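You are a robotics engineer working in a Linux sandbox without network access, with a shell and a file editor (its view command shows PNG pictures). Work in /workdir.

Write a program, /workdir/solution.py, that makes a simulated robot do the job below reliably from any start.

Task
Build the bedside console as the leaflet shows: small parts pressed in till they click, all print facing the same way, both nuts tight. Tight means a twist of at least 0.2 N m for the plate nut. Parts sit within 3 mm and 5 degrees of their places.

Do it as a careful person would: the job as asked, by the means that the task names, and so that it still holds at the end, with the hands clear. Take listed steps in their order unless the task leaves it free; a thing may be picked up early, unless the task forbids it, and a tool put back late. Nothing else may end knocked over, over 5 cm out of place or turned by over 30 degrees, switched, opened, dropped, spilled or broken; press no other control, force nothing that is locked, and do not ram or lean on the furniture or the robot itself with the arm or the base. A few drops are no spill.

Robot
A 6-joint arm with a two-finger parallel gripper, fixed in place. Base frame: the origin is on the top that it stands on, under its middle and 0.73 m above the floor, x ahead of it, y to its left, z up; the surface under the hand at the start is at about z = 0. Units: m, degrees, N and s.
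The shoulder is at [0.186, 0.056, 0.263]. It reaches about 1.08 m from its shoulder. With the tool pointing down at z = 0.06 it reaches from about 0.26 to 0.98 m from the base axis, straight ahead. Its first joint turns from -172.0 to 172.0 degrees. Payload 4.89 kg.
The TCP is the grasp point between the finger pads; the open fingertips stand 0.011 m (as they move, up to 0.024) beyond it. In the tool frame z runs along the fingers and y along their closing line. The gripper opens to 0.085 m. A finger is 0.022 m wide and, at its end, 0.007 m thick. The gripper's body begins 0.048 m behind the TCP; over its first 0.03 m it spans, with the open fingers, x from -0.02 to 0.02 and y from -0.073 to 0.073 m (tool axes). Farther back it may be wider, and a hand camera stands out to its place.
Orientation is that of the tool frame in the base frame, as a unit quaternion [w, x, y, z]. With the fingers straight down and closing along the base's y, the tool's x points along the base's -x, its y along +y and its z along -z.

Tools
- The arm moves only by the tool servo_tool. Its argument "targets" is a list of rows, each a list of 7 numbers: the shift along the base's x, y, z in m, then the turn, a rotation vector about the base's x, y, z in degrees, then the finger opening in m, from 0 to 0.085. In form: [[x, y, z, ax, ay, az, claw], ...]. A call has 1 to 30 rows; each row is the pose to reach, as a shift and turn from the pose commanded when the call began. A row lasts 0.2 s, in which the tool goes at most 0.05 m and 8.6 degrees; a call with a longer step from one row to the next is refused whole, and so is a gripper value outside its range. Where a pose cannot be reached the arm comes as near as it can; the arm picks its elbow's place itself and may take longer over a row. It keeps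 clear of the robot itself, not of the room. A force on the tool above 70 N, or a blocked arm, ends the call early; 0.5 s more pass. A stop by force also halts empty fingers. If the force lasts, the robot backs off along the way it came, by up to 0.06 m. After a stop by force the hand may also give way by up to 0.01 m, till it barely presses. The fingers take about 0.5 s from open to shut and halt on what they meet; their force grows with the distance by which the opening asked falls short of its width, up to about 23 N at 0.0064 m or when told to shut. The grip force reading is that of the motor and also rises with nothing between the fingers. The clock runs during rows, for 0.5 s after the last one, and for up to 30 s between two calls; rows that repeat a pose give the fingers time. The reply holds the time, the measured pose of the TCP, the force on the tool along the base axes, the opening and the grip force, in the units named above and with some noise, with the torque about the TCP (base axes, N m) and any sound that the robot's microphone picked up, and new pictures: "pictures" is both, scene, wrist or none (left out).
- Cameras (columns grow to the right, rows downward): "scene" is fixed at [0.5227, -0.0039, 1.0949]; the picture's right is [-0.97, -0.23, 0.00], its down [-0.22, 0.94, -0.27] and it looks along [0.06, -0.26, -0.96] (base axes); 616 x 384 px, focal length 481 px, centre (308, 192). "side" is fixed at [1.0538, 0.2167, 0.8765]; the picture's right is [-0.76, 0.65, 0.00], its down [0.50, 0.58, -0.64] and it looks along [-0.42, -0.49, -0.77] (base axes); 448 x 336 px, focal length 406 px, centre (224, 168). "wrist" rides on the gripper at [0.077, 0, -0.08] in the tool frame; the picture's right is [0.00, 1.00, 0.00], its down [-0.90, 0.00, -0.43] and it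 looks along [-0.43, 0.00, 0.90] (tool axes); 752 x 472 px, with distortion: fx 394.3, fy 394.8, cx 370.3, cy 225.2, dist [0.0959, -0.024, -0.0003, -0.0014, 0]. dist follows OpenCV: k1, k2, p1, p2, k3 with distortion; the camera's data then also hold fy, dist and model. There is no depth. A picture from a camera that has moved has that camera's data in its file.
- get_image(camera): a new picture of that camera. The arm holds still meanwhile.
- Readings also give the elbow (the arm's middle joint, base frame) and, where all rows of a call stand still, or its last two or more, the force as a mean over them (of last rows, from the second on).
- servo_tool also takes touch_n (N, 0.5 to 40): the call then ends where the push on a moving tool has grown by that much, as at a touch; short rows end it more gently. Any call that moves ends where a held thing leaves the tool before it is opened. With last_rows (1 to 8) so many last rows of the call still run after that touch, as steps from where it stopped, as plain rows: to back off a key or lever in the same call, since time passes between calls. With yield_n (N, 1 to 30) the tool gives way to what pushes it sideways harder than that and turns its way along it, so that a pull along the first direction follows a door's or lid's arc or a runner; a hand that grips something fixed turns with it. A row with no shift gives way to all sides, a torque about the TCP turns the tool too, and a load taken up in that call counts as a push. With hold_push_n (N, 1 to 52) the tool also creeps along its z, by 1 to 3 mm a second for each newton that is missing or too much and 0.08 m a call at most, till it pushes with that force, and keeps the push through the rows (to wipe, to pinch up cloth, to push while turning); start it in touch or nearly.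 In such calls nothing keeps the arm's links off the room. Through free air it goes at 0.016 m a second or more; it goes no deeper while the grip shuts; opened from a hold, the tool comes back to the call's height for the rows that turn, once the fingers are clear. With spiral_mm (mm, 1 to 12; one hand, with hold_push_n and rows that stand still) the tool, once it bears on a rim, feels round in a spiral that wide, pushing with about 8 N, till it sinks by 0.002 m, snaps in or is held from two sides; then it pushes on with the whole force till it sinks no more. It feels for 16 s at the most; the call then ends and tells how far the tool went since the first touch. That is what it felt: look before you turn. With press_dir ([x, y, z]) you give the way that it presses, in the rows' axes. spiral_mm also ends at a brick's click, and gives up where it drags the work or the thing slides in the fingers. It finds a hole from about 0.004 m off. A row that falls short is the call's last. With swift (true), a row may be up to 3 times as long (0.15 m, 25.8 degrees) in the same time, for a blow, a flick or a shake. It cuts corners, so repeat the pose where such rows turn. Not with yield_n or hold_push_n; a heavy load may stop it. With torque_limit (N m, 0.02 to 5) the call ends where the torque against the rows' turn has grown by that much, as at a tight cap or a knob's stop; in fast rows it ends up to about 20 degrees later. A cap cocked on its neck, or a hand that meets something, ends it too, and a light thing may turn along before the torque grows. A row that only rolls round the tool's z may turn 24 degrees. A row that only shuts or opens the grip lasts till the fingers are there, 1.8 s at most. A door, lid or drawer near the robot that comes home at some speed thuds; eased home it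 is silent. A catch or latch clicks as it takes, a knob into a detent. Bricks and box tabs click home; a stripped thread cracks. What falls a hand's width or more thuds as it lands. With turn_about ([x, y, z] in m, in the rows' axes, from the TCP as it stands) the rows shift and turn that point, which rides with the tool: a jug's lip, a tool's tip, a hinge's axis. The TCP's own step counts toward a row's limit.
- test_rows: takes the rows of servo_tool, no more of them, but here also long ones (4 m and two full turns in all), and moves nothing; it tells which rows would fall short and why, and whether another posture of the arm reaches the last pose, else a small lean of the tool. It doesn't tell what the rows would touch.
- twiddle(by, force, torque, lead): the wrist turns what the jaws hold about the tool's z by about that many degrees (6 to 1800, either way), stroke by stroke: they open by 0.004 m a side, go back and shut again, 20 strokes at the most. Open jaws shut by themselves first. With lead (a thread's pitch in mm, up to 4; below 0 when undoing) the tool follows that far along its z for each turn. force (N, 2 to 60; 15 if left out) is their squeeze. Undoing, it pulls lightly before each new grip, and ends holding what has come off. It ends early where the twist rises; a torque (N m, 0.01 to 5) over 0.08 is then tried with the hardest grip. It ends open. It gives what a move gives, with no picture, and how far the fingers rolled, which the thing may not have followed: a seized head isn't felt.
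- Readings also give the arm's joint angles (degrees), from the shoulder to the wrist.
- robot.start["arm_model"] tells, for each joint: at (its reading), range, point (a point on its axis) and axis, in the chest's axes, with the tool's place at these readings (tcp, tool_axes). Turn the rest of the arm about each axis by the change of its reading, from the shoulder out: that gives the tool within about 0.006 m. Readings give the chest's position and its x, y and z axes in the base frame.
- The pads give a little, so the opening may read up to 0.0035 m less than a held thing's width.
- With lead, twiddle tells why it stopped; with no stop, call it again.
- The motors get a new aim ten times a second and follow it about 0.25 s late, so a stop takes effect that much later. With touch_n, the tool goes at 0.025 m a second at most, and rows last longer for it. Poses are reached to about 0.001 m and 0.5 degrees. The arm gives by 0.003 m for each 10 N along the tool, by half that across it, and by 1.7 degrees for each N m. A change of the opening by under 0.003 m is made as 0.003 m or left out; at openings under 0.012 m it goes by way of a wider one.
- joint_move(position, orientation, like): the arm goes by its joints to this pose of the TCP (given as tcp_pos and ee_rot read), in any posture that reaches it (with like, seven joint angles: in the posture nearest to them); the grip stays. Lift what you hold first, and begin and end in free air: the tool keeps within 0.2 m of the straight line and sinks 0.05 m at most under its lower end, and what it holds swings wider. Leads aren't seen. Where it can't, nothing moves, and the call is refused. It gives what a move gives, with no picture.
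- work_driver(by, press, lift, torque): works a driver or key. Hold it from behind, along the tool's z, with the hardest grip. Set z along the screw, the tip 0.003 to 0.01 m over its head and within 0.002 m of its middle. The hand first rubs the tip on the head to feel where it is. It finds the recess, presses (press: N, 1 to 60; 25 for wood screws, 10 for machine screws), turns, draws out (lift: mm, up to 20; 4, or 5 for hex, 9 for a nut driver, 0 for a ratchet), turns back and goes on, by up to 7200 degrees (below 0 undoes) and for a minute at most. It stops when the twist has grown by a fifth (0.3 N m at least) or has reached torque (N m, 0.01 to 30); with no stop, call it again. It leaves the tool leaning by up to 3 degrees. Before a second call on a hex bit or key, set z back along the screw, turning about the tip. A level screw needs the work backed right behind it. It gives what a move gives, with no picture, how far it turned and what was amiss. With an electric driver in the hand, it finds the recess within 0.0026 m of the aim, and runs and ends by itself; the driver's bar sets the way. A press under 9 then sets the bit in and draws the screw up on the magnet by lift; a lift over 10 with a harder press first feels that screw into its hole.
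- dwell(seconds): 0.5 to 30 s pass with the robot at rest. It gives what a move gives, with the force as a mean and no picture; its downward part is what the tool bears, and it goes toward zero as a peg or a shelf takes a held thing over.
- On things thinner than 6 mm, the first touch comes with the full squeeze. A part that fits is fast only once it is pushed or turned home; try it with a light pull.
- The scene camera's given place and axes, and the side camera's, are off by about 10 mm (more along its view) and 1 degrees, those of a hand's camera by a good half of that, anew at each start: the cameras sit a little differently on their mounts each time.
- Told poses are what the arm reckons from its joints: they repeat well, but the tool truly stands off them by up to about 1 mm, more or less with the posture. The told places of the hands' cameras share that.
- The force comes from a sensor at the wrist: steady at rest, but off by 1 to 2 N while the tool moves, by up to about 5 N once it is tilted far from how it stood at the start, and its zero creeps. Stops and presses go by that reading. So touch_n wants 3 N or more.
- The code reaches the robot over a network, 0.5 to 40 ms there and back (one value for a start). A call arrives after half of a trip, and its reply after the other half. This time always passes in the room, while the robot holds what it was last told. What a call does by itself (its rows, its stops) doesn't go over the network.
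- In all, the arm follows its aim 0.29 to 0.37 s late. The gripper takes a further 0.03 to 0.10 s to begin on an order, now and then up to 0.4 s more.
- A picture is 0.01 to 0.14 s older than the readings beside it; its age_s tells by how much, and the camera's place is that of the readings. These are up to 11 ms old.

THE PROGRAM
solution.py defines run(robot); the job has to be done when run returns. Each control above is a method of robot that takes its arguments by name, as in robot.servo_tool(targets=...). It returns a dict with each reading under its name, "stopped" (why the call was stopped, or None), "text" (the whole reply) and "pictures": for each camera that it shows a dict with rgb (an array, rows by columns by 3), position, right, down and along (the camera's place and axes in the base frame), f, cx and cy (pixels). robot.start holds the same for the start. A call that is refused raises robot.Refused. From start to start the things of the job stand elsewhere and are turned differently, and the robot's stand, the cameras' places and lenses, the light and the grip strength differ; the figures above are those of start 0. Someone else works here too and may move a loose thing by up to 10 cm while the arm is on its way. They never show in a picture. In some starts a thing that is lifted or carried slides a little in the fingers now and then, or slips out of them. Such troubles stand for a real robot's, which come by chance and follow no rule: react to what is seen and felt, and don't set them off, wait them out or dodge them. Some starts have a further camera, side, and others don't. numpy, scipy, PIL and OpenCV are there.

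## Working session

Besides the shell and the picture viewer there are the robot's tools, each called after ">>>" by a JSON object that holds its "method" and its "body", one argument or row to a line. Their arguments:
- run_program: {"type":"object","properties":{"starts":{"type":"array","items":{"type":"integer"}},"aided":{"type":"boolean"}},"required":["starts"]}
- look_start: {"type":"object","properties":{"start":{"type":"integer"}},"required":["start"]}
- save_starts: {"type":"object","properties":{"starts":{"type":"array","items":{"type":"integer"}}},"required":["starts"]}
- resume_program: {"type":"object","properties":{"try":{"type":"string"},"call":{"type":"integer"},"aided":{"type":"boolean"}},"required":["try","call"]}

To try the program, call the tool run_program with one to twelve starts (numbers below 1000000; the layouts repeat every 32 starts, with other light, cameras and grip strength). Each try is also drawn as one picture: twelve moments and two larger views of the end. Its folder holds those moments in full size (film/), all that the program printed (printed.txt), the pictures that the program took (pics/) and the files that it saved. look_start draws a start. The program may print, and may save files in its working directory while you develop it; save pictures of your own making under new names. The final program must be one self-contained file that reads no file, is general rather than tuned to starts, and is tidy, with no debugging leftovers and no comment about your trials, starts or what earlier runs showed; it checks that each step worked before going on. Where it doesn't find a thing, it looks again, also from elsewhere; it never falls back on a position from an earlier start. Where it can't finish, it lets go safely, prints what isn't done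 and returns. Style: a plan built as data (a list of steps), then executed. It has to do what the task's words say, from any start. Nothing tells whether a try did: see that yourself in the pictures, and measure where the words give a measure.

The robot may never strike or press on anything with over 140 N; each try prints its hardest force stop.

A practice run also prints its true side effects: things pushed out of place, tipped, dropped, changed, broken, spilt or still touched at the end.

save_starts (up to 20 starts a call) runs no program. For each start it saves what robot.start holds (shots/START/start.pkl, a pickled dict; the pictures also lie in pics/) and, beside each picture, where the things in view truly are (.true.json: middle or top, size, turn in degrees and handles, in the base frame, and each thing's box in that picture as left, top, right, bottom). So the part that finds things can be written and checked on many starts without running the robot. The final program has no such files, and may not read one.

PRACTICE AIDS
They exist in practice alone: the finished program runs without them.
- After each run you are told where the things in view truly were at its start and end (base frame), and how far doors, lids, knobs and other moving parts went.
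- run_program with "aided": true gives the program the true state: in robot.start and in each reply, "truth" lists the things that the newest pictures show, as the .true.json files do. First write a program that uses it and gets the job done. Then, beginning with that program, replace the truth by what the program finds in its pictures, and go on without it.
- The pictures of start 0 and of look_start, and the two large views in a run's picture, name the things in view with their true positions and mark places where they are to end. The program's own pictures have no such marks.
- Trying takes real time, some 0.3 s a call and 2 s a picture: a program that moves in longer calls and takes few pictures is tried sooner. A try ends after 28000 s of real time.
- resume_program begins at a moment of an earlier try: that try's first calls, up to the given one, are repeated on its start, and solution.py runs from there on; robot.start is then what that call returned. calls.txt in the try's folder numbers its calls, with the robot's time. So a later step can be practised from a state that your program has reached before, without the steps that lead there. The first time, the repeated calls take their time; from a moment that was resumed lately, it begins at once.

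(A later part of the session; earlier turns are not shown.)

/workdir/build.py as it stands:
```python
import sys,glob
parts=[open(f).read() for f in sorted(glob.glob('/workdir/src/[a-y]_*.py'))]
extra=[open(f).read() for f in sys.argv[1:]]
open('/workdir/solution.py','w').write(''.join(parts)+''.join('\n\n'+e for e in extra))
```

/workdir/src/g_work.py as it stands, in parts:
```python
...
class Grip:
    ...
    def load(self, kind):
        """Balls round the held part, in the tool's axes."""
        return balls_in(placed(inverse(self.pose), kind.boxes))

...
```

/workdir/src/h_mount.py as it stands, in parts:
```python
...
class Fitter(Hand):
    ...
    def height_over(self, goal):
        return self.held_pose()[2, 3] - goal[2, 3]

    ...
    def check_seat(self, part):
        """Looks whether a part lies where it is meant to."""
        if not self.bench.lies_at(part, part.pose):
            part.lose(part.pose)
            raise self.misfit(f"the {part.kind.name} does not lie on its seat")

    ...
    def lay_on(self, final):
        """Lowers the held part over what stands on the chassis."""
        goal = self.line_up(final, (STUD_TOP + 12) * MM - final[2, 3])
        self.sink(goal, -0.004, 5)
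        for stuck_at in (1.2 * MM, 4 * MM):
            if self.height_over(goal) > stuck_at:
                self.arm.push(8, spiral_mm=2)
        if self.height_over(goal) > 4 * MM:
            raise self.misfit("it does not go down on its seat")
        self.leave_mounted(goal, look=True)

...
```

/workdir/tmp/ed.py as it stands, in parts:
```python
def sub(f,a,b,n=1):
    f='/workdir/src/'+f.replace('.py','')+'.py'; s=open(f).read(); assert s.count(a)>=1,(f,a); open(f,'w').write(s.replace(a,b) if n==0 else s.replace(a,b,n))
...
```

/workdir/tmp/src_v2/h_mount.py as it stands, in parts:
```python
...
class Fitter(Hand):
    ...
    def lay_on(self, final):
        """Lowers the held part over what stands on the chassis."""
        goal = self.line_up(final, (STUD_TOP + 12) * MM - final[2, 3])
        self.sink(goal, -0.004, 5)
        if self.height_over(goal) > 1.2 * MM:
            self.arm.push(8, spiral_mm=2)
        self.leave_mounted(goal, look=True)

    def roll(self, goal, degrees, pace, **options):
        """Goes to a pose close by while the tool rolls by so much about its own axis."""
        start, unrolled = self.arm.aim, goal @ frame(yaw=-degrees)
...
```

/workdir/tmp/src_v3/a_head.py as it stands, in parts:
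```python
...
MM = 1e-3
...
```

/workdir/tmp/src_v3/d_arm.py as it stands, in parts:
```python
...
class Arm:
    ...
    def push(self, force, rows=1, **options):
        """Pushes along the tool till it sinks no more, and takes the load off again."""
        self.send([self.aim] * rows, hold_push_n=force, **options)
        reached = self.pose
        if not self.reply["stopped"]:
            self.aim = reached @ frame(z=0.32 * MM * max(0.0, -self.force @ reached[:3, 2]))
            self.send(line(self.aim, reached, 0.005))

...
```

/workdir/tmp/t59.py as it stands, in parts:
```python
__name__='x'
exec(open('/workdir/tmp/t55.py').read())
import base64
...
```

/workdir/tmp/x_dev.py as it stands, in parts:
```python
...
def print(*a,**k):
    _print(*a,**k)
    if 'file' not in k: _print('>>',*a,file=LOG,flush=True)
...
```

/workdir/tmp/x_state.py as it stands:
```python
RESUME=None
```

```bash
cd /workdir; cat src/f_bench.py src/d_arm.py
```

```text
# ---------------------------------------------------------------- knowing the bench

WORK_AREA = (0.56, 0.42)    # half sizes of the area round the chassis where the kit lies
BEYOND = [box(540, 1500, -600, 200, 0, 70), box(540, 1500, 200, 600, 0, 280),
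          box(-1500, -540, -600, 600, 0, 200)]


@dataclass(eq=False)
class Part:
    kind: Kind
    pose: np.ndarray = None     # None while it is not known where the part is
    last_seen: np.ndarray = None
    mounted: bool = False

    def lose(self, near):
        self.last_seen, self.pose, self.mounted = near, None, False


class Bench:
    """What is known of the chassis, the leaflet and the parts, and how to look at them."""

    def __init__(self, arm, kinds):
        self.arm, self.parts = arm, [Part(kind) for kind in kinds]
        self.mount, self.white = np.eye(4), None
        self.chassis = self.leaflet = None
        self.console_lost = False

    def tall_things(self):
        """The stand, the leaflet and the wall behind it; till the leaflet is found, any place
        where it may be."""
        if self.chassis is None:
            return STAND_BOXES + [box(-2000, 2000, -2000, 2000, 0, 200)]
        foot, half = (self.chassis @ frame(y=0.2), 330) if self.leaflet is None else (self.leaflet, 214)
        return (STAND_BOXES + placed(foot @ LEAFLET_SLOPE, [box(-half, half, 0, 305, -90, 1)])
                + placed(foot, [box(-half, half, 80, 210, 0, 150), box(-2000, 2000, 205, 400, 0, 1500)]))

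    def low_things(self, without=None, sockets=SOCKET_BLOCK):
        boxes = placed(self.chassis, CHASSIS_BOXES + sockets)
        for part in self.parts:
            if part.pose is not None and part is not without:
                boxes += placed(part.pose, part.kind.boxes)
        return boxes

    def cover(self, without=None):
        return self.tall_things() + self.low_things(without)

    def obstacles(self, without=None):
        if self.chassis is None:
            return self.tall_things()
        among_sockets = without and self.is_on_console(without.kind, without.pose)
        return (self.tall_things() + placed(self.chassis, BEYOND)
                + self.low_things(without, SOCKET_WALLS if among_sockets else SOCKET_BLOCK))

    def is_on_console(self, kind, pose):
        return overlaps(kind, pose, placed(self.chassis, CHASSIS_BOXES[:1]))

    def travel(self, goal, load=None, held=None, speed=1.0, beyond=()):
        """Goes to a pose if there is a free way and the poses beyond it can be reached too."""
        balls = hand_balls(round(self.arm.width, 3))
        way = route(self.arm.aim, goal, balls if load is None else np.vstack([balls, load]),
                    self.obstacles(held), speed)
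        if way is None or not self.arm.can_reach(way + list(beyond)):
            return False
        self.arm.follow(way)
        return True

    def shot(self):
        return Shot(self.arm.picture(), self.mount, self.arm.pose, self.arm.width)

    def look_at(self, point, height, turn=0.0, lean=0.0):
        """A shot of a point from this height, the camera facing `turn` off the way outward from
        the arm's base as nearly as there is room for; None if there is none."""
        outward = bearing(frame(*point))[0] - 12
        obstacles, cover = self.obstacles(), self.tall_things()
        options = itertools.product((0, 25, -25, 50, -50, 90, -90, 130, -130, 165, -165),
                                    (0, 12, -12, 24, -24, 36, 48), (1.0, 1.3))
        for aside, tip, farther in sorted(options, key=lambda o: abs(o[0]) / 4 + abs(o[1]) + 60 * o[2]):
            tool = tool_pose(point, outward + turn + aside, lean + tip) @ frame(z=-height * farther)
            eye = apply(tool, [0.077, 0, -0.08])
            if (room_for(tool, hand_balls(0.085), obstacles) > 0.025
                    and (self.chassis is None or not hidden(np.array([point]), eye, cover)[0])
                    and self.travel(tool)):
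                return self.shot()
        return None

    def looks_at(self, point, height, turns, lean=0.0):
        return [shot for shot in (self.look_at(point, height, turn, lean) for turn in turns) if shot]

    def find_chassis(self):
        """Finds the chassis in the fixed cameras' pictures, or else with the hand camera."""
        def anywhere(shot):
            return spot_chassis(shot, frame(0.45), 0.65, range(0, 360, 5), 0.005)

        def from_the_hand():
            for direction, radius in itertools.product((0, -35, 35, -70, 70), (0.55, 0.8)):
                self.chassis = None
                shot = self.look_at(from_polar(direction, radius, 0, 0, 0)[:3, 3], 0.36)
                if shot:
                    yield anywhere(shot)

        fixed = [anywhere(Shot(picture)) for name, picture in self.arm.robot.start["pictures"].items()
                 if name != "wrist"]
        for likeness, guess in itertools.chain(sorted(fixed, key=lambda s: -s[0]), from_the_hand()):
            if likeness > 0.5:
                self.chassis = guess
                shot = self.look_at(guess[:3, 3], 0.3)
                if shot:
                    likeness, self.chassis = spot_chassis(shot, guess, 0.12, range(-40, 41, 2), 0.003)
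                    if likeness > 0.55:
                        return shot
        raise Trouble("the chassis was not found")

    def calibrate(self):
        """Finds the chassis and measures it and the camera's mount; gives the shots taken."""
        views = ((0, 0.17, -110, 0), (-0.05, 0.13, 0, 0), (0.05, 0.13, 80, 0), (0, 0.17, 160, 0),
                 (0, 0.2, 20, 25))
        for aside in (0, 30, -30):
            shots = [self.find_chassis()]
            for x, height, turn, lean in views:
                shots += self.looks_at(apply(self.chassis, [x, 0, 0]), height, [turn + aside], lean)
            rough = [spot_chassis(shot, self.chassis, 0.04, range(-4, 5, 2), 0.002)[1] for shot in shots]
            chassis, mount, quality = calibrate(shots, rough)
            if quality > 0.6 and len(shots) > 3:
                self.chassis, self.mount = chassis, mount
                for shot in shots:
                    shot.remount(mount)
                return shots
        raise Trouble("the chassis could not be measured")

    def fitted(self):
        """The kinds of the mounted parts, and their seats."""
        return [(part.kind, inverse(self.chassis) @ part.pose) for part in self.parts if part.mounted]

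    def fit_console(self, guess, shots, others):
        """Fits the chassis together with all that is mounted on it."""
        edges, own = [CHASSIS_EDGES], CHASSIS_BOXES[:1] + SOCKET_WALLS
        for kind, seat in self.fitted():
            edges, own = edges + [edges_at(seat, kind.edges[::2])], own + placed(seat, kind.boxes)
        return fit(np.vstack(edges), guess, shots, own, self.tall_things() + others, IN_PLANE)

    def move_console(self, chassis, least):
        """Takes a new pose for the console if it has shifted by more than a least amount."""
        ends = [[-STUD_X * MM, 0, 0], [STUD_X * MM, 0, 0]]
        if np.linalg.norm(apply(chassis, ends) - apply(self.chassis, ends), axis=1).mean() > least:
            for part in self.parts:
                if part.mounted:
                    part.pose = chassis @ inverse(self.chassis) @ part.pose
            self.chassis = chassis

    def track_console(self, others):
        """Looks whether the console is still about where it was, and follows a small shift."""
        chassis, quality, count = self.fit_console(self.chassis, [self.shot()], others)
        if count > 100 and quality > 0.5:
            self.move_console(chassis, 3 * MM)
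        self.console_lost = count > 45 and quality < 0.42

    def find_console(self):
        """Measures the console again, in case it has been shifted; it stays lost if it is hidden."""
        for turns in ((0, 90), (-90, 170)):
            shots = self.looks_at(self.chassis[:3, 3], 0.26, turns)
            guesses = [spot_chassis(shot, self.chassis, 0.13, range(-44, 45, 2), 0.003, self.fitted())[1]
                       for shot in shots]
            if shots:
                fits = [self.fit_console(guess, shots, []) for guess in [self.chassis] + guesses]
                chassis, quality, _ = max(fits, key=lambda result: result[1])
                if quality > 0.5:
                    self.move_console(chassis, 1.5 * MM)
                    self.console_lost = False
                    return

    def cover_area(self, shots, views):
        """Adds shots till every spot of the work area that can be seen is in so many of them."""
        x, y = np.mgrid[-0.48:0.49:0.06, -0.33:0.34:0.06]
        spots = apply(self.chassis, np.c_[x.ravel(), y.ravel(), np.full(x.size, 0.02)])
        cover = self.tall_things()
        spots = spots[[clearance(np.array([[*spot, 0.005], [*(spot + 0.06 * UP), 0]]), cover) > 0
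                       for spot in spots]]

        def shown(shot):
            return shot.sees(spots, cover) & (np.linalg.norm(spots - shot.eye, axis=1) < 0.5)

        lacking = views - sum(shown(shot).astype(int) for shot in shots) + np.zeros(len(spots))
        apart = np.linalg.norm(spots[:, None] - spots[None], axis=2)
        while (lacking > 0).any():
            way = np.linalg.norm(spots - self.arm.pose[:3, 3], axis=1)
            gain = (apart < 0.16) @ (lacking > 0) - 12 * way
            target = np.where(lacking > 0, gain, -np.inf).argmax()
            shot = self.look_at(spots[target], 0.25, 35 * (len(shots) % 3 - 1))
            if shot:
                shots.append(shot)
                lacking -= shown(shot) & (apart[target] > 0.01)
            lacking[target] -= 1 if shot else views

    def lost(self):
        return [part for part in self.parts if part.pose is None]

    def standing(self, kinds, shots, middle, half):
        """The sightings of parts that stand upright on a free place of the table."""
        return sightings(kinds, shots, middle, half, self.white, self.tall_things(),
                         self.low_things() + placed(self.chassis, BEYOND))

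    def identify(self, shots):
        """Gives places to the lost parts that the shots show, to the plainest ones first."""
        for large, least in ((True, 0.6), (False, 0.64), (False, 0.52)):
            kinds = dict.fromkeys(part.kind for part in self.lost() if part.kind.large == large)
            for found in self.standing(kinds, shots, self.chassis, np.add(WORK_AREA, 0.15 * large)):
                wanting = [part for part in self.lost() if part.kind is found.kind]
                if (wanting and found.merit > least
                        and not overlaps(found.kind, found.pose, self.low_things())):
                    wanting[0].pose = found.pose

    def survey(self, shots):
        """Seeks the lost parts all over the work area."""
        for views in (2, 4):
            self.cover_area(shots, views)
            if self.white is None:
                colours = [np.median(shot.rgb[shot.free > 0], axis=0) for shot in shots]
                self.white = np.median(colours, axis=0)
            if self.leaflet is None:
                likeness, foot = spot_leaflet(shots, self.chassis)
                self.leaflet = foot if likeness > 0.55 else None
            self.identify(shots)
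            if not self.lost():
                return

    def seek(self, part, near, turns):
        """Looks for a lost part round a pose, however it lies, and then at the likeliest spot
        from close by; tells whether it is there."""
        kind, middle = part.kind, frame(*near[:2, 3], self.chassis[2, 3])
        shots = self.looks_at(middle[:3, 3], 0.3 if kind.large else 0.2, turns)
        cover, ground = self.cover(), Ground(middle, self.low_things())

        def likeliest(guesses, views):
            found = [examine(kind, guess, views, self.white, cover, FREE) for guess in guesses]
            found = [sighting for sighting in found if ground.bears(kind, sighting.pose)]
            most = max((sighting.weight for sighting in found), default=0)
            return max((sighting for sighting in found if sighting.weight > 0.75 * most),
                       key=lambda sighting: sighting.merit, default=Sighting(kind, near))

        if not shots:
            return False
        upright = [found.pose for found in self.standing([kind], shots, middle, (0.18, 0.18))[:4]]
        best = likeliest(upright + list(likely_poses(kind, near, 0.045, shots, self.white, ground)), shots)
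        if best.merit > 0.35 and not kind.large:
            shots = self.looks_at(apply(best.pose, kind.centre), 0.09, (-135, -45, 45, 135), 25) or shots
            close_by = likely_poses(kind, best.pose, 0.01, shots, self.white, ground)
            best = likeliest([best.pose, *close_by], shots)
        if best.merit > 0.45:
            part.pose = levelled(kind, best.pose, ground.table)
        return part.pose is not None

    def search(self):
        """Seeks each lost part round the place where it last was, then everywhere on the table
        in case it stands upright, and then in a wider round."""
        self.arm.set_fingers(0.085)
        if self.console_lost:
            self.find_console()
        for part in self.lost():
            for turns in ((0, 90, -90), (160, 45, -45)):
                if part.last_seen is None or self.seek(part, part.last_seen, turns):
                    break
        if self.lost():
            self.survey([])
        for part in self.lost():
            for radius, direction in itertools.product((0.1, 0.2), range(0, 360, 60)):
                shift = apply(frame(yaw=direction + 300 * radius), [radius, 0, 0])
                if part.last_seen is None or self.seek(part, frame(*shift) @ part.last_seen, (0, 80, -80)):
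                    break

    def review(self, target):
        """Measures a part from where the hand is, and checks its loose neighbours; those that
        are not there any more count as lost."""
        shots, kind, pose = [self.shot()], target.kind, target.pose
        for part in self.parts:
            if part.pose is None or part.mounted or part is target or distance(part.pose, pose) > 0.15:
                continue
            cover = self.cover(part)
            if (shots[0].sees(apply(part.pose, top_points(part.kind)), cover).all()
                    and examine(part.kind, part.pose, shots, self.white, cover).merit < 0.25):
                part.lose(part.pose)
        guesses = [pose] + [frame(*apply(frame(yaw=yaw_of(pose) + turn), [step * MM, 0, 0])) @ pose
                            for turn in (0, 90, 180, 270) for step in (4, 8)]
        if kind.symmetry == 360 and not kind.large and tilt_of(pose) < 3:
            guesses.append(pose @ frame(yaw=180))
        found = max((examine(kind, guess, shots, self.white, self.cover(target)) for guess in guesses),
                    key=lambda sighting: sighting.merit)
        if not kind.symmetry and tilt_of(pose) < 3:
            found.pose[:3, :3] = pose[:3, :3]
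        target.pose = found.pose
        if found.merit < 0.4:
            target.lose(pose)

    def lies_at(self, part, goal):
        """Looks whether a part lies at a pose, rather than in any other close to it."""
        self.arm.set_fingers(0.085)
        kind, guesses = part.kind, [goal]
        shots = self.looks_at(goal[:3, 3], 0.17 if kind.large else 0.1, (0, 90), 20)
        if kind.large and shots:
            ground = Ground(self.chassis, self.low_things(part))
            guesses += list(likely_poses(kind, goal, 0.01, shots, self.white, ground)[:4])
        found = max((examine(kind, guess, shots, self.white, self.cover(part), FREE) for guess in guesses),
                    key=lambda sighting: sighting.merit)
        points = kind.hull if kind.large else kind.centre
        return found.merit > 0.45 and np.abs(apply(found.pose, points) - apply(goal, points)).max() < 3 * MM


# ---------------------------------------------------------------- the arm's shape and reach

FIRST_JOINT = np.array([0.06, 0.0, 0.263])
UPPER_ARM, FOREARM = 0.425, 0.392
STAND_BOXES = ([box(-110, 160, -215, 135, 55, 105)] + post(-70, -170, 31, 105, 1000)
               + post(60, 0, 80, 105, 150) + post(60, 0, 66, 150, 330))


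def tool_pose(point, yaw, lean=0.0, side=0.0):
    """The tool at a point, pointing down with its camera on the side opposite `yaw`, then
    tipped toward `yaw` and sideways."""
    return frame(*point, yaw) @ rolled(side) @ pitched(180 - lean)


def heading(tool):
    return np.degrees(np.arctan2(-tool[0, 1], tool[1, 1]))


def bearing(pose):
    """Direction in degrees and distance of a pose from the first joint."""
    x, y = pose[:2, 3] - FIRST_JOINT[:2]
    return np.degrees(np.arctan2(y, x)), np.hypot(x, y)


def posture(tool):
    """The first and the last joint's angles and balls round the links; None if out of reach."""
    wrist = tool[:3, 3] - 0.242 * tool[:3, 2]
    x, y, _ = wrist - FIRST_JOINT
    if np.hypot(x, y) < 0.15:
        return None
    swing = np.arctan2(y, x) - np.arcsin(0.134 / np.hypot(x, y))
    ahead = np.array([np.cos(swing), np.sin(swing), 0])
    left = np.array([-ahead[1], ahead[0], 0])
    pivot = unit(np.cross(left, tool[:3, 2]))
    roll = np.degrees(np.arctan2(-pivot @ tool[:3, 1], pivot @ tool[:3, 0]))
    knuckle = wrist + 0.1 * pivot
    out, up = (knuckle - FIRST_JOINT) @ ahead, knuckle[2] - FIRST_JOINT[2]
    span = np.hypot(out, up)
    if not 0.153 < span < 0.815 or out < 0.11 or abs(roll) > 172 or abs(swing) > np.radians(165):
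        return None
    rise = np.arctan2(up, out) + np.arccos(
        (span ** 2 + UPPER_ARM ** 2 - FOREARM ** 2) / (2 * UPPER_ARM * span))
    elbow = FIRST_JOINT + UPPER_ARM * (np.cos(rise) * ahead + np.sin(rise) * UP)
    links = [(elbow + 0.138 * left, elbow - 0.01 * left, 0.065, 3),
             (elbow + 0.007 * left, knuckle - 0.127 * left, 0.048, 12),
             (knuckle - 0.145 * left, knuckle, 0.05, 5), (knuckle + 0.015 * pivot, wrist, 0.05, 4),
             (wrist - 0.015 * tool[:3, 2], wrist + 0.1 * tool[:3, 2], 0.048, 4)]
    balls = np.vstack([np.c_[np.linspace(a, b, count), np.full(count, radius)]
                       for a, b, radius, count in links])
    return np.degrees(swing), roll, balls


@functools.lru_cache(maxsize=None)
def hand_balls(opening):
    """Balls round the fingers, their linkage, the gripper's body and the camera."""
    gap, tip = opening / 2, finger_length(opening)
    side = [(x, gap + 0.0035, tip - 0.003 - z, 0.0035)
            for x in (-0.008, -0.003, 0.003, 0.008) for z in np.arange(0, 0.034, 0.0055)]
    side += [(x, gap + 0.007 + z / 7, tip - z, 0.004)
             for x in (-0.004, 0.004) for z in np.arange(0.007, 0.034, 0.006)]
    side += [(x, gap + y, tip - 0.046, 0.012) for x in (-0.008, 0.008) for y in (0.012, 0.026)]
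    side += [(0, y, -0.062, 0.018) for y in (0.01, 0.035, 0.056)]
    body = [(0, 0, z, 0.042) for z in (-0.09, -0.115, -0.14)]
    body += [(0.083, 0, -0.092, 0.024), (0.055, 0, -0.11, 0.022), (-0.045, 0, -0.09, 0.026)]
    return np.array(side + [(x, -y, z, r) for x, y, z, r in side] + body)


def balls_in(boxes):
    """Balls that fill boxes."""
    rows = []
    for pose, half in boxes:
        radius = max(half.min(), 0.005)
        axes = [np.linspace(-max(h - radius, 0), max(h - radius, 0), int(h / max(radius, 0.01)) + 1)
                for h in half]
        rows += [(*apply(pose, point), radius) for point in itertools.product(*axes)]
    return np.array(rows)


def balls_at(pose, balls):
    return np.c_[apply(pose, balls[:, :3]), balls[:, 3]]


def room_for(tool, carried, obstacles):
    """The least gap to the obstacles of the balls that the tool carries and, less a further
    allowance, of the arm; negative in a collision or out of reach."""
    arm = posture(tool)
    if arm is None:
        return -1.0
    balls = np.vstack([balls_at(tool, carried), arm[2] + [0, 0, 0, 0.008]])
    return min(clearance(balls, obstacles), (balls[:, 2] - balls[:, 3]).min() + 0.002)


def between(start, goal, share):
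    pose = twist([0, 0, 0, *np.radians(turn_between(start, goal)) * share]) @ start
    pose[:3, 3] = start[:3, 3] + share * (goal[:3, 3] - start[:3, 3])
    return pose


def line(start, goal, pace=0.04, turn_pace=7.0):
    """Poses along the straight way to a goal, at most one pace apart."""
    turn = np.linalg.norm(turn_between(start, goal))
    count = int(max(distance(start, goal) / pace, turn / turn_pace)) + 1
    return [between(start, goal, (k + 1) / count) for k in range(count)]


def polar(tool):
    """A tool pose as bearing, distance, height, heading, lean and sideways lean."""
    lean, side = np.degrees([np.arctan2(-tool[2, 0], -tool[2, 2]), np.arcsin(tool[2, 1])])
    return np.array([*bearing(tool), tool[2, 3], heading(tool), lean, side])


def from_polar(direction, radius, height, *angles):
    x, y, _ = FIRST_JOINT + apply(frame(yaw=direction), [radius, 0, 0])
    return tool_pose((x, y, height), *angles)


def sweep(start, goal, speed):
    """Poses on an arc round the first joint, the hand turning the way that its joint allows."""
    (swing_a, roll_a, _), (swing_b, roll_b, _) = posture(start), posture(goal)
    first = polar(start)
    change = polar(goal) - first
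    turn = swing_b - swing_a - (roll_b - roll_a)
    change[3] = turn + wrap(change[3] - turn)
    length = np.linalg.norm([np.radians(change[0]) * (first[1] + max(change[1], 0)), *change[1:3]])
    count = int(max(length / 0.042, np.linalg.norm(change[3:]) / 7.0) / speed) + 1
    return [from_polar(*first + share * change) for share in np.linspace(0, 1, count + 1)[1:-1]] + [goal]


def lifted(tool, height, nearest=0.0, farthest=np.inf):
    """The tool brought up to a height and within a range of distances, drawn in or pushed out
    further if its reach demands that."""
    direction, radius, z, *angles = polar(tool)
    for shift in sorted(np.arange(-0.2, 0.2, 0.01), key=abs):
        pose = from_polar(direction, np.clip(radius, nearest, farthest) + shift, max(z, height), *angles)
        if posture(pose):
            return pose
    return None


def route(start, goal, carried, obstacles, speed=1.0):
    """A free way between two poses over the lowest height that has one, or None."""
    least = min(0.012, *(room_for(end, carried, obstacles) for end in (start, goal))) - 0.002
    for_arm = min(0.02, *(room_for(end, carried[:0], obstacles) for end in (start, goal))) - 0.002
    padded = carried + [0, 0, 0, 0.02 - for_arm]
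    heights = (0.0, 0.07, 0.085, 0.1, 0.115, 0.13, 0.16, 0.2, 0.28, 0.36, 0.44)
    for height, distances in itertools.product(heights, ((0, np.inf), (0.42, 0.8))):
        first, last = lifted(start, height, *distances), lifted(goal, height, *distances)
        if first is None or last is None or not posture(goal):
            continue
        across = sweep(first, last, speed)
        if any(room_for(pose, padded, obstacles) < for_arm for pose in across):
            continue
        up, down = line(start, first, 0.04 * speed), line(last, goal, 0.03 * speed)
        if all(room_for(pose, carried, obstacles) >= least for pose in up[:-1] + down[:-1]):
            poses = [start] + up + across + down
            return [b for a, b in zip(poses, poses[1:]) if np.abs(a - b).max() > 1e-6] or [goal]
    return None


# ---------------------------------------------------------------- moving the arm

class Arm:
    """Sends poses to the robot and keeps its last readings."""

    def __init__(self, robot):
        self.robot, self.sounds = robot, ""
        self.read(robot.start)
        self.aim, self.opening = self.pose, min(self.width, 0.085)

    def read(self, reply):
        self.reply = reply
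        w, *axis = unit(np.array(reply["ee_rot"], float))
        turn = unit(np.array(axis)) * 2 * np.arctan2(np.linalg.norm(axis), w)
        self.pose = twist([*reply["tcp_pos"], *turn])
        self.width = reply["grip_width"]
        self.force, self.torque = np.array(reply["contact_force"]), np.array(reply["torque"])
        self.sounds += "".join(row for row in reply["text"].splitlines() if row.startswith("heard"))
        return reply

    def rows(self, poses):
        rows, last = [], np.zeros(3)
        for pose in poses:
            turn = turn_between(self.aim, pose)
            last = min(turn, turn - 360 * unit(turn), key=lambda way: np.linalg.norm(way - last))
            rows.append([*map(float, pose[:3, 3] - self.aim[:3, 3]), *map(float, last),
                         float(self.opening)])
        return rows

    def can_reach(self, poses):
        spaced = poses[::-1][::len(poses) // 20 + 1][::-1]
        return not self.robot.test_rows(targets=self.rows(spaced)).get("would fall short")

    def send(self, poses, **options):
        """One call through these poses; tells why it stopped early, if it did."""
        try:
            reply = self.read(self.robot.servo_tool(targets=self.rows(poses), **options))
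        except self.robot.Refused as refusal:
            raise Trouble(f"a move was refused: {refusal}") from refusal
        self.aim = self.pose if reply["stopped"] else poses[-1]
        return reply["stopped"]

    def follow(self, poses):
        """Goes through free air."""
        for first in range(0, len(poses), 22):
            stopped = self.send(poses[first:first + 22])
            if stopped:
                raise Trouble(stopped)
        self.settle(poses[-1], 2 * MM, 1.0)
        if distance(self.pose, poses[-1]) > 5 * MM:
            raise Trouble("the arm fell short of its goal")

    def settle(self, goal, within=0.5 * MM, degrees=0.4):
        """Corrects the pose in free air till the readings agree with the goal."""
        for _ in range(5):
            off, turn = distance(self.pose, goal), np.linalg.norm(turn_between(self.pose, goal))
            if off < within and turn < degrees:
                return
            far = distance(self.pose, self.aim) > 1.3 * MM
            self.aim = self.pose if far else between(self.aim, self.pose, 0.5)
            stopped = self.send(line(self.aim, goal, 0.02, 4)[:20] + [goal])
            if stopped:
                raise Trouble(stopped)

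    def go(self, goal, pace=0.03):
        self.follow(line(self.aim, goal, pace))

    def feel(self, goal, force):
        """Goes gently toward a goal; tells whether something was in the way."""
        return bool(self.send(line(self.aim, goal, 0.004), touch_n=force))

    def set_fingers(self, opening):
        self.opening = min(opening, 0.085)
        self.send([self.aim])

    def push(self, force, rows=1, **options):
        """Pushes along the tool till it sinks no more, and takes the load off again."""
        self.send([self.aim] * rows, hold_push_n=force, **options)
        reached = self.pose
        if not self.reply["stopped"]:
            self.aim = reached @ frame(z=0.32 * MM * max(0.0, -self.force @ reached[:3, 2]))
            self.send(line(self.aim, reached, 0.005))

    def picture(self):
        self.send([self.aim], pictures="wrist")
        return self.reply["pictures"]["wrist"]
```

```bash
cd /workdir; cat tmp/x_dev.py; cat tmp/brief.py tmp/brief2.py; cat tmp/ed.py; cat tmp/finals.txt; ls runs | tail -15
```

```text
import pickle, time, base64, traceback
OUT=[]; CHECK={}
SKIP=('stops so far','chest','elbow','joint','truth','tcp_pos','ee_rot','torque','contact_force','grasp_force','clock','grip_width','mean force')
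def six(T): return np.r_[T[:3,3]*1e3,turn_between(np.eye(4),T)].round(1).tolist()
LOG=open('log.txt','w')
def log(*a): print(*a,file=LOG,flush=True)
_print=print
def print(*a,**k):
    _print(*a,**k)
    if 'file' not in k: _print('>>',*a,file=LOG,flush=True)
class Spy:
    def __init__(s,robot,n=0): s.r=robot; s.start=robot.start; s.Refused=robot.Refused; s.n=n; s.truth=robot.start.get('truth',[]); s.tag=''; s.hook=None
    def __getattr__(s,name):
        def call(**kw):
            if s.hook: kw=s.hook(name,kw) or kw
            r=getattr(s.r,name)(**kw); s.n+=1
            extra=' | '.join(l for l in r['text'].split('\n') if not l.startswith(SKIP))
            opts={k:v for k,v in kw.items() if k not in('targets','pictures')}
            if name=='test_rows':
                if r.get('would fall short'): log('   #%d short:'%s.n,r['would fall short'][:110])
            elif extra or (opts and 'touch_n' not in opts): log('   #%d'%s.n,list(opts.values()),'t',r.get('clock'),'z',r.get('tcp_pos',[0]*3)[2],'F',r.get('contact_force'),'Tz',r['torque'][2],'w',r.get('grip_width'),extra.replace('the commanded pose','c.p.').replace('the tool went since the first touch','went').replace('; c.p. is now the measured one','').replace("; c.p. now lies on the row's line, as far along as the tool got",'').replace('the force on the tool changed by as much as was asked','touch').replace('it sank and bears again, or is held from two sides','sank')[:200])
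            if r.get('pictures'):
                s.truth=r.get('truth',[]); q=dict(r); q['n']=s.n; q['tag']=s.tag
                q['pictures']={k:dict(p,rgb=cv2.imencode('.png',np.asarray(p['rgb'],np.uint8))[1]) for k,p in r['pictures'].items()}; OUT.append(q)
            return r
        return call
def true_off(spy,name,height,sym,pose):
    T=[t for t in spy.truth if t['name']==name]
    if not T or pose is None: return None
    c=apply(pose,[0,0,height*MM/2]); t=min(T,key=lambda t:np.linalg.norm(c-t['centre'])); sy=sym or 1
    return ((c-t['centre'])*1e3).round(1).tolist(),round(float((yaw_of(pose)-t['yaw']+sy/2)%sy-sy/2),1),'tilt',round(float(tilt_of(pose))),t.get('tilt')
def off_of(spy,kind,pose): return true_off(spy,kind.name,kind.size[2],kind.symmetry,pose)
def state(bench): return dict(chassis=bench.chassis,mount=bench.mount,leaflet=bench.leaflet,white=bench.white,parts=[(p.kind.name,None if p.pose is None else p.pose.copy(),p.mounted,p.last_seen) for p in bench.parts])
def checkpoint(spy,bench): CHECK[spy.n]=state(bench)
def restore(bench,S):
    bench.chassis,bench.mount,bench.leaflet,bench.white=S['chassis'],S['mount'],S['leaflet'],S['white']
    for p,(_,pose,m,*rest) in zip(bench.parts,S['parts']): p.pose,p.mounted,p.last_seen=pose,m,(rest or [None])[0]
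def save(bench,name='out.pkl'):
    pickle.dump(dict(out=OUT,check=CHECK,**state(bench)),open(name,'wb'))
def wrap_method(obj,name,before=None,after=None):
    f=getattr(obj,name)
    def g(*a,**k):
        if before: before(*a,**k)
        r=f(*a,**k)
        if after: after(r,*a,**k)
        return r
    setattr(obj,name,g)
def instrument(robot):
    spy=Spy(robot,RESUME[0] if RESUME else 0); arm=Arm(spy); bench=Bench(arm,[s.kind for s in PLAN]); w=Fitter(arm,bench)
    global examine
    ex=examine; last=[]
    def examine(*a,**k): r=ex(*a,**k); last.append(r); return r
    def tag(t): spy.tag=t
    def pre_review(p): last.clear(); tag(p.kind.name+' look')
    wrap_method(bench,'review',pre_review,lambda r,p:(log('  review #%d'%spy.n,round(float(max(s.merit for s in last if s.kind is p.kind)),2),[(s.kind.name[:7],round(float(s.merit),2)) for s in last if s.kind is not p.kind],off_of(spy,p.kind,p.pose)),tag('')))
    def pre_seek(p,near,turns): last.clear(); tag(p.kind.name+' seek%d'%spy.n); SEEKS[spy.tag]=(near,state(bench))
    wrap_method(bench,'seek',pre_seek,lambda r,p,near,turns:(log('  seek #%d'%spy.n,p.kind.name,r,[(round(float(s.merit),2),round(s.weight),round(tilt_of(s.pose))) for s in sorted(last[-13:],key=lambda s:-s.weight)[:3]],off_of(spy,p.kind,p.pose if r else near),'at',r and six(inverse(bench.chassis)@p.pose)[:3]),tag('')))
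    wrap_method(bench,'search',lambda:(checkpoint(spy,bench),log('  search #%d'%spy.n,[p.kind.name for p in bench.lost()])))
    wrap_method(bench,'track_console',lambda *a:tag('track'),lambda *a:tag(''))
    wrap_method(bench,'fit_console',None,lambda r,*a:log('  console',round(float(r[1]),2),r[2],np.round(six(inverse(bench.chassis)@r[0]),1)[[0,1,5]]))
    wrap_method(w,'grasp',None,lambda r,p,g,o:log('  grasp #%d'%spy.n,r,'slant',round(g.slant(p.pose)),'w',g.width,arm.width,'grip N',arm.reply['grasp_force']))
    gr=w.grasp
    def grasp(p,g,o):
        try: return gr(p,g,o)
        except Trouble: log('  failed grasp #%d'%spy.n,'slant',round(g.slant(gr_pose[0])),'w',round(g.width,4),'askew',round(g.askew,4),'shut',shut[-1:],'r',round(bearing(gr_pose[0])[1],2)); raise
    gr_pose=[None]; shut=[]; w.grasp=grasp
    wrap_method(w,'grasp',lambda p,g,o:(gr_pose.__setitem__(0,p.pose),shut.clear()))
    wrap_method(arm,'set_fingers',None,lambda r,o:o or shut.append(arm.width))
    wrap_method(w,'move_aside',None,lambda r,*a:log('  moved aside',r)); wrap_method(w,'slide',None,lambda r,*a:log('  slid',r))
    wrap_method(w,'sink',None,lambda r,goal,*a:log('  sunk to',round((w.held_pose()[2,3]-goal[2,3])*1e3,1)))
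    wrap_method(w,'feel_plate',None,lambda r,goal:log('  level',round((r-goal[2,3])*1e3,1))); wrap_method(w,'tighten',None,lambda r,z:log('  tightened',round(r,2)))
    wrap_method(w,'is_fast',None,lambda r:r and log('  is fast'))
    wrap_method(bench,'lies_at',lambda p,g:(last.clear(),tag(p.kind.name+' lies')),lambda r,p,goal:(lambda m:log('  lies',r,round(float(m.merit),2),six(inverse(goal)@m.pose),off_of(spy,p.kind,goal),[round(float(s.merit),2) for s in last]))(max(last,key=lambda s:s.merit)))
    wrap_method(w,'release',lambda pose,*a:pose is not None and log('  release',np.round(six(inverse(pose)@w.held_pose()),1)[:3],'Tz',arm.torque[2]))
    def post(r,step,part):
        if 0: s=last[-1]; log('  laid',round(float(s.merit),2),six(inverse(part.pose)@s.pose),off_of(spy,part.kind,part.pose))
    cur=[None]
    def pre(step,part,again):
        if part is not cur[0]: cur[0]=part; checkpoint(spy,bench); log('==',part.kind.name,spy.n,arm.reply['clock'])
    wrap_method(w,'attempt',pre)
    return spy,arm,bench,w
SEEKS={}; CHECK['seeks']=SEEKS
def run(robot):
    spy,arm,bench,w=instrument(robot); t=time.time()
    try:
        if RESUME: restore(bench,RESUME[1])
        else:
            bench.survey(bench.calibrate()); log('explored',arm.reply['clock'],len(OUT),'lost',[p.kind.name for p in bench.lost()])
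        if 'setup' in globals(): setup(spy,arm,bench,w)
        w.carry_out(PLAN)
        print('DONE')
    except Exception:
        print(traceback.format_exc()[-300:])
    finally:
        save(bench); print('calls',spy.n,arm.reply['clock'],round(time.time()-t))
import sys,re,glob
for d in sys.argv[1:]:
  for f in sorted(glob.glob(f'/workdir/runs/{d}*/log.txt')):
    print('\n---',f.split('/')[-2],end=' ')
    for l in open(f):
        l=l.rstrip().replace('; the commanded pose is now the measured one','')
        if l.startswith('  review'):
            m=float(l.split()[2]); nb=[float(x) for x in re.findall(r"', (0\.\d+)\)",l)]
            if m<0.58 or (nb and min(nb)<0.35): print(' rev',l[9:80],end='')
        elif l.startswith('=='): print(' /'+l[3:8]+l.split()[-2],end='')
        elif l.startswith('  grasp'):
            if l.split()[4]!='0': print(' g'+l.split()[4],end='')
        elif l.startswith('  console'):
            q,c=l.split()[1:3]
            if float(q)<0.55 and int(c)>10: print(' con',q,c,end='')
        elif 'snap' in l or l.startswith(('  release','  sunk','  search','  moved aside True')) or l.endswith('touch') or '[0.08]' in l or 'short:' in l or '[8, 3]' in l or '[8, 2]' in l or (l.startswith('   #') and 'left the tool' in l): pass
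        elif l.startswith('  lies True'): print(' L'+l.split()[2],end='')
        elif l.startswith('  level'): print(' lv'+l.split()[1],end='')
        elif l.startswith('  tightened'): print(' T'+l.split()[1],end='')
        elif l.startswith('>>'): print('\n    '+l[:110],end='')
        else: print(' |',l.strip()[:150],end='')
print()
import sys,re,glob
for d in sys.argv[1:]:
  for f in sorted(glob.glob(f'/workdir/runs/{d}*/log.txt')):
    print('\n---',f.split('/')[-2],end=' '); n=0; lastmsg=None
    for l in open(f):
        l=l.rstrip().replace('; the commanded pose is now the measured one','')
        if l.startswith('=='): print('\n'+l[3:8]+l.split()[-2],end=''); n=0
        elif l.startswith('>> FAILED'): print(' FAILED',end='')
        elif n>9: continue
        elif l.startswith('  seek'):
            m=re.match(r"  seek #(\d+) (.*) (True|False) \[(.*?)\] (.*) at (.*)",l); b=re.findall(r'\((.*?)\)',m[4]); n+=1
            e=re.match(r"\(\[(.*?)\]",m[5]); e=round(sum(float(x)**2 for x in e[1].split(','))**.5) if e else '?'
            print(' S#%s(%s%s e%s)'%(m[1],'' if m[3]=='True' else 'NO ',b[0].replace(' ','') if b else '',e),end='')
        elif l.startswith('  grasp'): print(' g'+(l.split()[4] if 'True' in l else 'X'),end='')
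        elif l.startswith('  tightened'): print(' T'+l.split()[1],end='')
        elif l.startswith('  lies False'): print(' !L',end='')
        elif l.startswith('  is fast'): print(' fast',end='')
        elif l.startswith('>>'): n+=1; print(' <'+re.sub(r'\.\d\b','',l.split(': ',1)[-1]).replace('stopped in row','row').replace('the fingers','f.').replace(' w 0.000','')[:42]+'>',end='')
print()
def sub(f,a,b,n=1):
    f='/workdir/src/'+f.replace('.py','')+'.py'; s=open(f).read(); assert s.count(a)>=1,(f,a); open(f,'w').write(s.replace(a,b) if n==0 else s.replace(a,b,n))
def cut(f,a,b,new):
    f='/workdir/src/'+f.replace('.py','')+'.py'; s=open(f).read(); i=s.index(a); j=s.index(b,i) if b else len(s); open(f,'w').write(s[:i]+new+s[j:])
[384601, 745482, 128320, 394917, 783473, 52964, 14290, 329652, 223362, 324206, 694872, 951248, 892437, 91881, 677839, 556477, 610262, 340156, 218599, 898778, 473864, 507117, 323827, 403287, 574947, 440230, 746049, 778751, 824075, 296926, 336923, 728428]037_start88
037_start89
037_start92
037_start93
038_start128320
038_start14290
038_start223362
038_start324206
038_start329652
038_start384601
038_start394917
038_start52964
038_start745482
038_start783473
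039_start384601
```

```bash
cd /workdir; for f in runs/037_*/log.txt runs/036_*/log.txt runs/035_*/log.txt; do [ -f $f ] && awk -v f=$f '/^== teak/{p=1; print "--",f} /^== dimmer cap/{p=0} p' $f | grep -E '^--|^==|sunk|\[8, 2\]|lies|>>' | cut -c1-190; done | head -120
```

```text
-- runs/037_start38/log.txt
== teak surround 456 822.6
  sunk to 2.6
   #469 [8, 2] t 864.5 z 0.0553 F [1.8, -2.9, 7.2] Tz -0.63 w 0.0103 went: [0.0003, 0.0, -0.0011]
  lies True 0.84 [0.7, -0.7, -0.3, 0.2, 0.0, 0.1] ([0.6, -0.8, -0.5], 0.1, 'tilt', 0, 0)
== face plate 480 880.7
  sunk to -0.7
  lies True 0.77 [0.5, -0.5, 0.1, 0.1, 0.0, 0.3] ([0.6, -0.8, -0.5], 0.1, 'tilt', 0, 0)
-- runs/037_start78/log.txt
== teak surround 318 562.0
  sunk to 10.0
   #335 [8, 2] t 596.6 z 0.0595 F [-0.9, -0.1, 0.5] Tz 0.01 w 0.01 went: [-0.0025, -0.0008, -0.0037] | stopped in row 1: sank
   #336 [8, 2] t 602.7 z 0.0592 F [0.9, -0.2, -0.2] Tz -0.05 w 0.01 went: [-0.0011, 0.0004, -0.0003] | stopped in row 1: sank
>> teak surround: it does not go down on its seat
  sunk to 5.5
   #375 [8, 2] t 674.8 z 0.0528 F [0.5, 0.8, 0.1] Tz -0.01 w 0.01 went: [-0.0021, -0.0002, -0.0034] | stopped in row 1: sank
  lies True 0.79 [-1.4, 0.8, -0.1, 0.1, 0.0, -0.3] ([2.1, 0.4, -1.0], -0.1, 'tilt', 0, 0)
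== face plate 385 687.1
  sunk to -0.3
  lies True 0.78 [0.9, -0.8, 0.1, -0.2, -0.1, -0.2] ([1.1, 0.4, -1.0], -0.1, 'tilt', 0, 0)
-- runs/037_start84/log.txt
== teak surround 344 586.1
  sunk to 0.4
  lies True 0.73 [0.1, 0.1, -0.1, 0.2, 0.1, -0.1] ([-1.6, 0.8, -1.5], 0.0, 'tilt', 0, 0)
== face plate 366 622.4
  sunk to -0.4
  lies True 0.69 [0.2, 0.2, 0.2, -0.3, -0.1, 0.2] ([-0.6, 0.8, -1.5], 0.0, 'tilt', 0, 0)
-- runs/037_start87/log.txt
== teak surround 304 523.2
  sunk to -0.2
  lies True 0.86 [0.2, 0.1, -0.2, 0.0, -0.1, -0.1] ([-0.3, 0.7, -0.1], 0.0, 'tilt', 0, 0)
== face plate 331 563.2
  sunk to 2.9
   #361 [8, 2] t 624.3 z 0.0734 F [-0.7, -5.3, 5.8] Tz -0.54 w 0.0083 went: [0.0005, -0.0005, -0.001]
  lies True 0.79 [0.9, -0.6, 0.0, -0.1, 0.0, 0.2] ([0.7, -0.3, -0.1], 0.0, 'tilt', 0, 0)
-- runs/037_start88/log.txt
== teak surround 432 749.5
  sunk to 3.0
   #450 [8, 2] t 790.6 z 0.0533 F [0.1, 0.5, 0.9] Tz 0.06 w 0.0101 went: [-0.0015, -0.0014, -0.0033] | stopped in row 1: sank
  lies True 0.85 [0.5, 0.7, -0.2, 0.0, 0.0, -0.3] ([0.4, 0.7, -0.7], 0.1, 'tilt', 0, 0)
== face plate 460 802.9
  sunk to 0.0
  lies True 0.79 [-0.7, 1.3, 0.1, 0.1, 0.0, -0.2] ([-0.6, -0.3, -0.7], 0.1, 'tilt', 0, 0)
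-- runs/037_start89/log.txt
== teak surround 280 530.0
  sunk to 3.4
   #293 [8, 2] t 558.0 z 0.0534 F [2.0, 1.4, 0.9] Tz 0.0 w 0.01 went: [0.0007, -0.0003, -0.0028] | stopped in row 1: sank
  lies True 0.8 [-0.7, -1.0, -0.2, -0.2, 0.1, 0.2] ([0.6, 0.8, -0.5], -0.1, 'tilt', 0, 0)
== face plate 303 573.0
>> face plate: the fingers did not close on it as they should
  sunk to 2.4
   #375 [8, 2] t 695.5 z 0.0728 F [0.9, 0.9, -2.6] Tz -0.02 w 0.0081 went: [-0.0002, -0.0005, -0.0022] | stopped in row 1: sank
  lies True 0.81 [1.2, -0.1, 0.2, -0.2, 0.0, 0.3] ([1.7, 2.0, -0.5], 0.1, 'tilt', 0, 0)
-- runs/037_start92/log.txt
== teak surround 276 509.8
  sunk to 7.7
   #294 [8, 2] t 546.7 z 0.0535 F [1.8, 0.9, 0.6] Tz 0.0 w 0.0099 went: [-0.0026, 0.0004, -0.0037] | stopped in row 1: sank
  lies True 0.84 [0.4, 1.0, -0.1, 0.2, -0.0, 0.2] ([0.9, -0.6, -0.6], 0.1, 'tilt', 0, 0)
== face plate 304 561.8
  sunk to 1.5
   #324 [8, 2] t 605.3 z 0.0734 F [2.0, 0.5, -1.4] Tz -0.06 w 0.0079 went: [-0.0027, 0.0, -0.0019] | stopped in row 1: sank
  lies True 0.84 [1.0, 1.5, 0.1, 0.1, -0.0, 0.2] ([0.9, 0.4, -0.6], 0.1, 'tilt', 0, 0)
-- runs/037_start93/log.txt
== teak surround 554 923.9
  sunk to 3.7
   #567 [8, 2] t 956.5 z 0.0541 F [0.7, -1.1, 0.8] Tz 0.07 w 0.0099 went: [-0.0022, 0.0012, -0.0036] | stopped in row 1: sank
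  lies True 0.72 [0.0, -0.1, -0.5, 0.2, -0.0, -0.1] ([1.7, -1.5, -0.2], 0.3, 'tilt', 0, 0)
== face plate 577 971.0
  sunk to 13.8
   #597 [8, 2] t 1012.0 z 0.0747 F [1.6, -0.7, -2.5] Tz 0.05 w 0.0079 went: [-0.0021, -0.0002, -0.0032] | stopped in row 1: sank
  lies True 0.66 [-0.2, 1.0, -0.4, 0.1, -0.0, -0.2] ([1.7, -0.5, -0.2], 0.3, 'tilt', 0, 0)
-- runs/036_start55/log.txt
== teak surround 715 1266.0
  sunk to -0.2
  lies True 0.77 [0.3, 0.4, -0.1, 0.1, -0.0, -0.0] ([0.1, 1.5, -0.9], 0.3, 'tilt', 0, 0)
== face plate 737 1302.8
  sunk to -0.0
  lies True 0.73 [0.5, -0.6, -0.0, -0.3, 0.0, 0.0] ([1.1, 0.5, -0.9], 0.3, 'tilt', 0, 0)
```

```bash
cd /workdir; sed -n 585,625p runs/038_start384601/calls.txt | cut -c1-260
```

```text
585 953.6 s servo_tool
586 956.1 s servo_tool
587 963.9 s servo_tool
588 965.4 s servo_tool
589 967.0 s servo_tool
590 968.1 s servo_tool
591 968.9 s test_rows
592 972.2 s servo_tool
593 973.2 s servo_tool
594 974.1 s servo_tool
595 975.9 s servo_tool
596 978.4 s servo_tool
597 979.5 s servo_tool
598 979.6 s test_rows
599 984.7 s servo_tool
600 987.5 s servo_tool
601 988.4 s servo_tool
602 989.6 s servo_tool
603 990.7 s servo_tool
604 994.4 s servo_tool
605 1011.6 s servo_tool
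606 1012.5 s servo_tool
607 1014.9 s servo_tool
608 1016.5 s servo_tool
609 1017.6 s servo_tool
610 1018.7 s servo_tool
611 1020.0 s servo_tool
612 1020.1 s test_rows
613 1025.2 s servo_tool
614 1026.0 s servo_tool
615 1026.1 s test_rows
616 1029.4 s servo_tool
617 1030.3 s servo_tool
618 1031.2 s servo_tool
619 1031.2 s test_rows
620 1034.8 s servo_tool
621 1035.7 s servo_tool
622 1035.8 s test_rows
623 1039.1 s servo_tool
624 1039.9 s servo_tool
625 1041.2 s test_rows
```

```bash
cd /workdir; grep -n "\.push(" src/*.py; cat > tmp/e5.py <<'E'
import sys; sys.path.insert(0,'/workdir/tmp')
from ed import *
sub('h_mount','''        for stuck_at in (1.2 * MM, 4 * MM):
            if self.height_over(goal) > stuck_at:
                self.arm.push(8, spiral_mm=2)
''','''        if self.height_over(goal) > 1.2 * MM:
            self.arm.push(8, rows=4)
        for stuck_at in (2.5 * MM, 4 * MM):
            if self.height_over(goal) > stuck_at:
                self.arm.push(8, spiral_mm=2)
''')
E
python3 tmp/e5.py
cat > tmp/mk611.py <<'E'
import pickle,base64,sys
sys.path.insert(0,'/workdir')
import numpy as np
S=pickle.load(open('/workdir/tmp/S384601.pkl','rb'))
mounted=sys.argv[1]=='m'
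seat=S['chassis'].copy(); seat[:3,3]+=seat[:3,2]*0.016
P=list(S['parts']); print([(p[0],p[2]) for p in P])
old=P[11][1]
yaw=lambda T:np.degrees(np.arctan2(T[1,0],T[0,0]))
P[11]=(P[11][0],seat,mounted,None); S['parts']=P
code='RESUME=(611,pickle.loads(base64.b64decode(%r)))\n'%base64.b64encode(pickle.dumps(S))
if not mounted: code+='''
def setup(spy,arm,bench,w):
    try: w.check_seat(bench.parts[11]); bench.parts[11].mounted=True
    except Trouble as t: print('setup',t)
'''
open('/workdir/tmp/x_state.py','w').write(code)
E
python3 tmp/mk611.py u; python3 build.py tmp/x_dev.py tmp/x_state.py
```

```text
src/h_mount.py:63:            self.arm.push(force, spiral_mm=3)
src/h_mount.py:70:        self.arm.push(36)
src/h_mount.py:79:                self.arm.push(8, spiral_mm=2)
src/h_mount.py:115:        self.arm.push(8, spiral_mm=3)
[('fuse', True), ('block battery', True), ('relay', True), ('relay', True), ('clock module', True), ('charging module', True), ('white switch', True), ('blue switch', True), ('red switch', True), ('green switch', True), ('dimmer module', True), ('teak surround', False), ('face plate', False), ('dimmer cap', False), ('plate nut', False), ('plate nut', False)]
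```

>>> {"method": "resume_program", "body": {
  "try": "038_start384601",
  "call": 611,
  "aided": true
}}

```text
start 384601: the program ran to its end; ended at 1650 s after 304 calls; force stops 0; side effects: none; picture: runs/040_start384601/film.png
truly, at the start (base frame, m): teak surround middle [0.787, -0.239, 0.013], turned -90.0 degrees; face plate middle [0.275, -0.163, 0.012], turned -85.0 degrees; block battery middle [0.868, -0.032, 0.009], turned -25.0 degrees; relay middle [0.433, -0.343, 0.012], turned 36.0 degrees; relay middle [0.592, -0.132, 0.012], turned 48.0 degrees; fuse middle [0.803, 0.014, 0.012], turned 114.0 degrees; clock module middle [0.664, -0.361, 0.018], turned -15.0 degrees; charging module middle [0.542, -0.371, 0.018], turned 147.0 degrees; dimmer module middle [0.493, -0.038, 0.022], turned -139.0 degrees; white switch middle [0.743, 0.014, 0.019], turned 63.0 degrees; blue switch middle [0.654, -0.078, 0.019], turned 71.0 degrees; red switch middle [0.562, -0.081, 0.019], turned -100.0 degrees; green switch middle [0.63, 0.019, 0.019], turned -94.0 degrees; dimmer cap middle [0.407, -0.09, 0.009], turned 88.0 degrees; plate nut middle [0.17, -0.372, 0.01], turned -32.0 degrees; plate nut middle [0.272, -0.364, 0.01], turned -151.0 degrees
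truly, at the end (base frame, m): teak surround middle [0.549, -0.228, 0.029], turned 180.0 degrees; face plate middle [0.548, -0.228, 0.054], turned 179.0 degrees; block battery middle [0.536, -0.263, 0.025], turned -180.0 degrees; relay middle [0.492, -0.263, 0.028], turned 1.0 degrees; relay middle [0.463, -0.262, 0.028], turned 0.0 degrees; clock module middle [0.631, -0.263, 0.034], turned 179.0 degrees; charging module middle [0.58, -0.263, 0.034], turned -180.0 degrees; dimmer module middle [0.494, -0.195, 0.038], turned 180.0 degrees; white switch middle [0.649, -0.195, 0.035], turned -180.0 degrees; blue switch middle [0.613, -0.195, 0.035], turned 179.0 degrees; red switch middle [0.577, -0.195, 0.035], turned 179.0 degrees; green switch middle [0.541, -0.195, 0.035], turned 180.0 degrees; dimmer cap middle [0.494, -0.195, 0.059], turned 96.0 degrees; plate nut middle [0.675, -0.229, 0.055], turned 177.0 degrees; plate nut middle [0.421, -0.227, 0.055], turned 111.0 degrees; console chassis middle [0.548, -0.228, 0.028], turned 180.0 degrees
setup the teak surround does not lie on its seat
DONE
calls 915 1650.2 789
```

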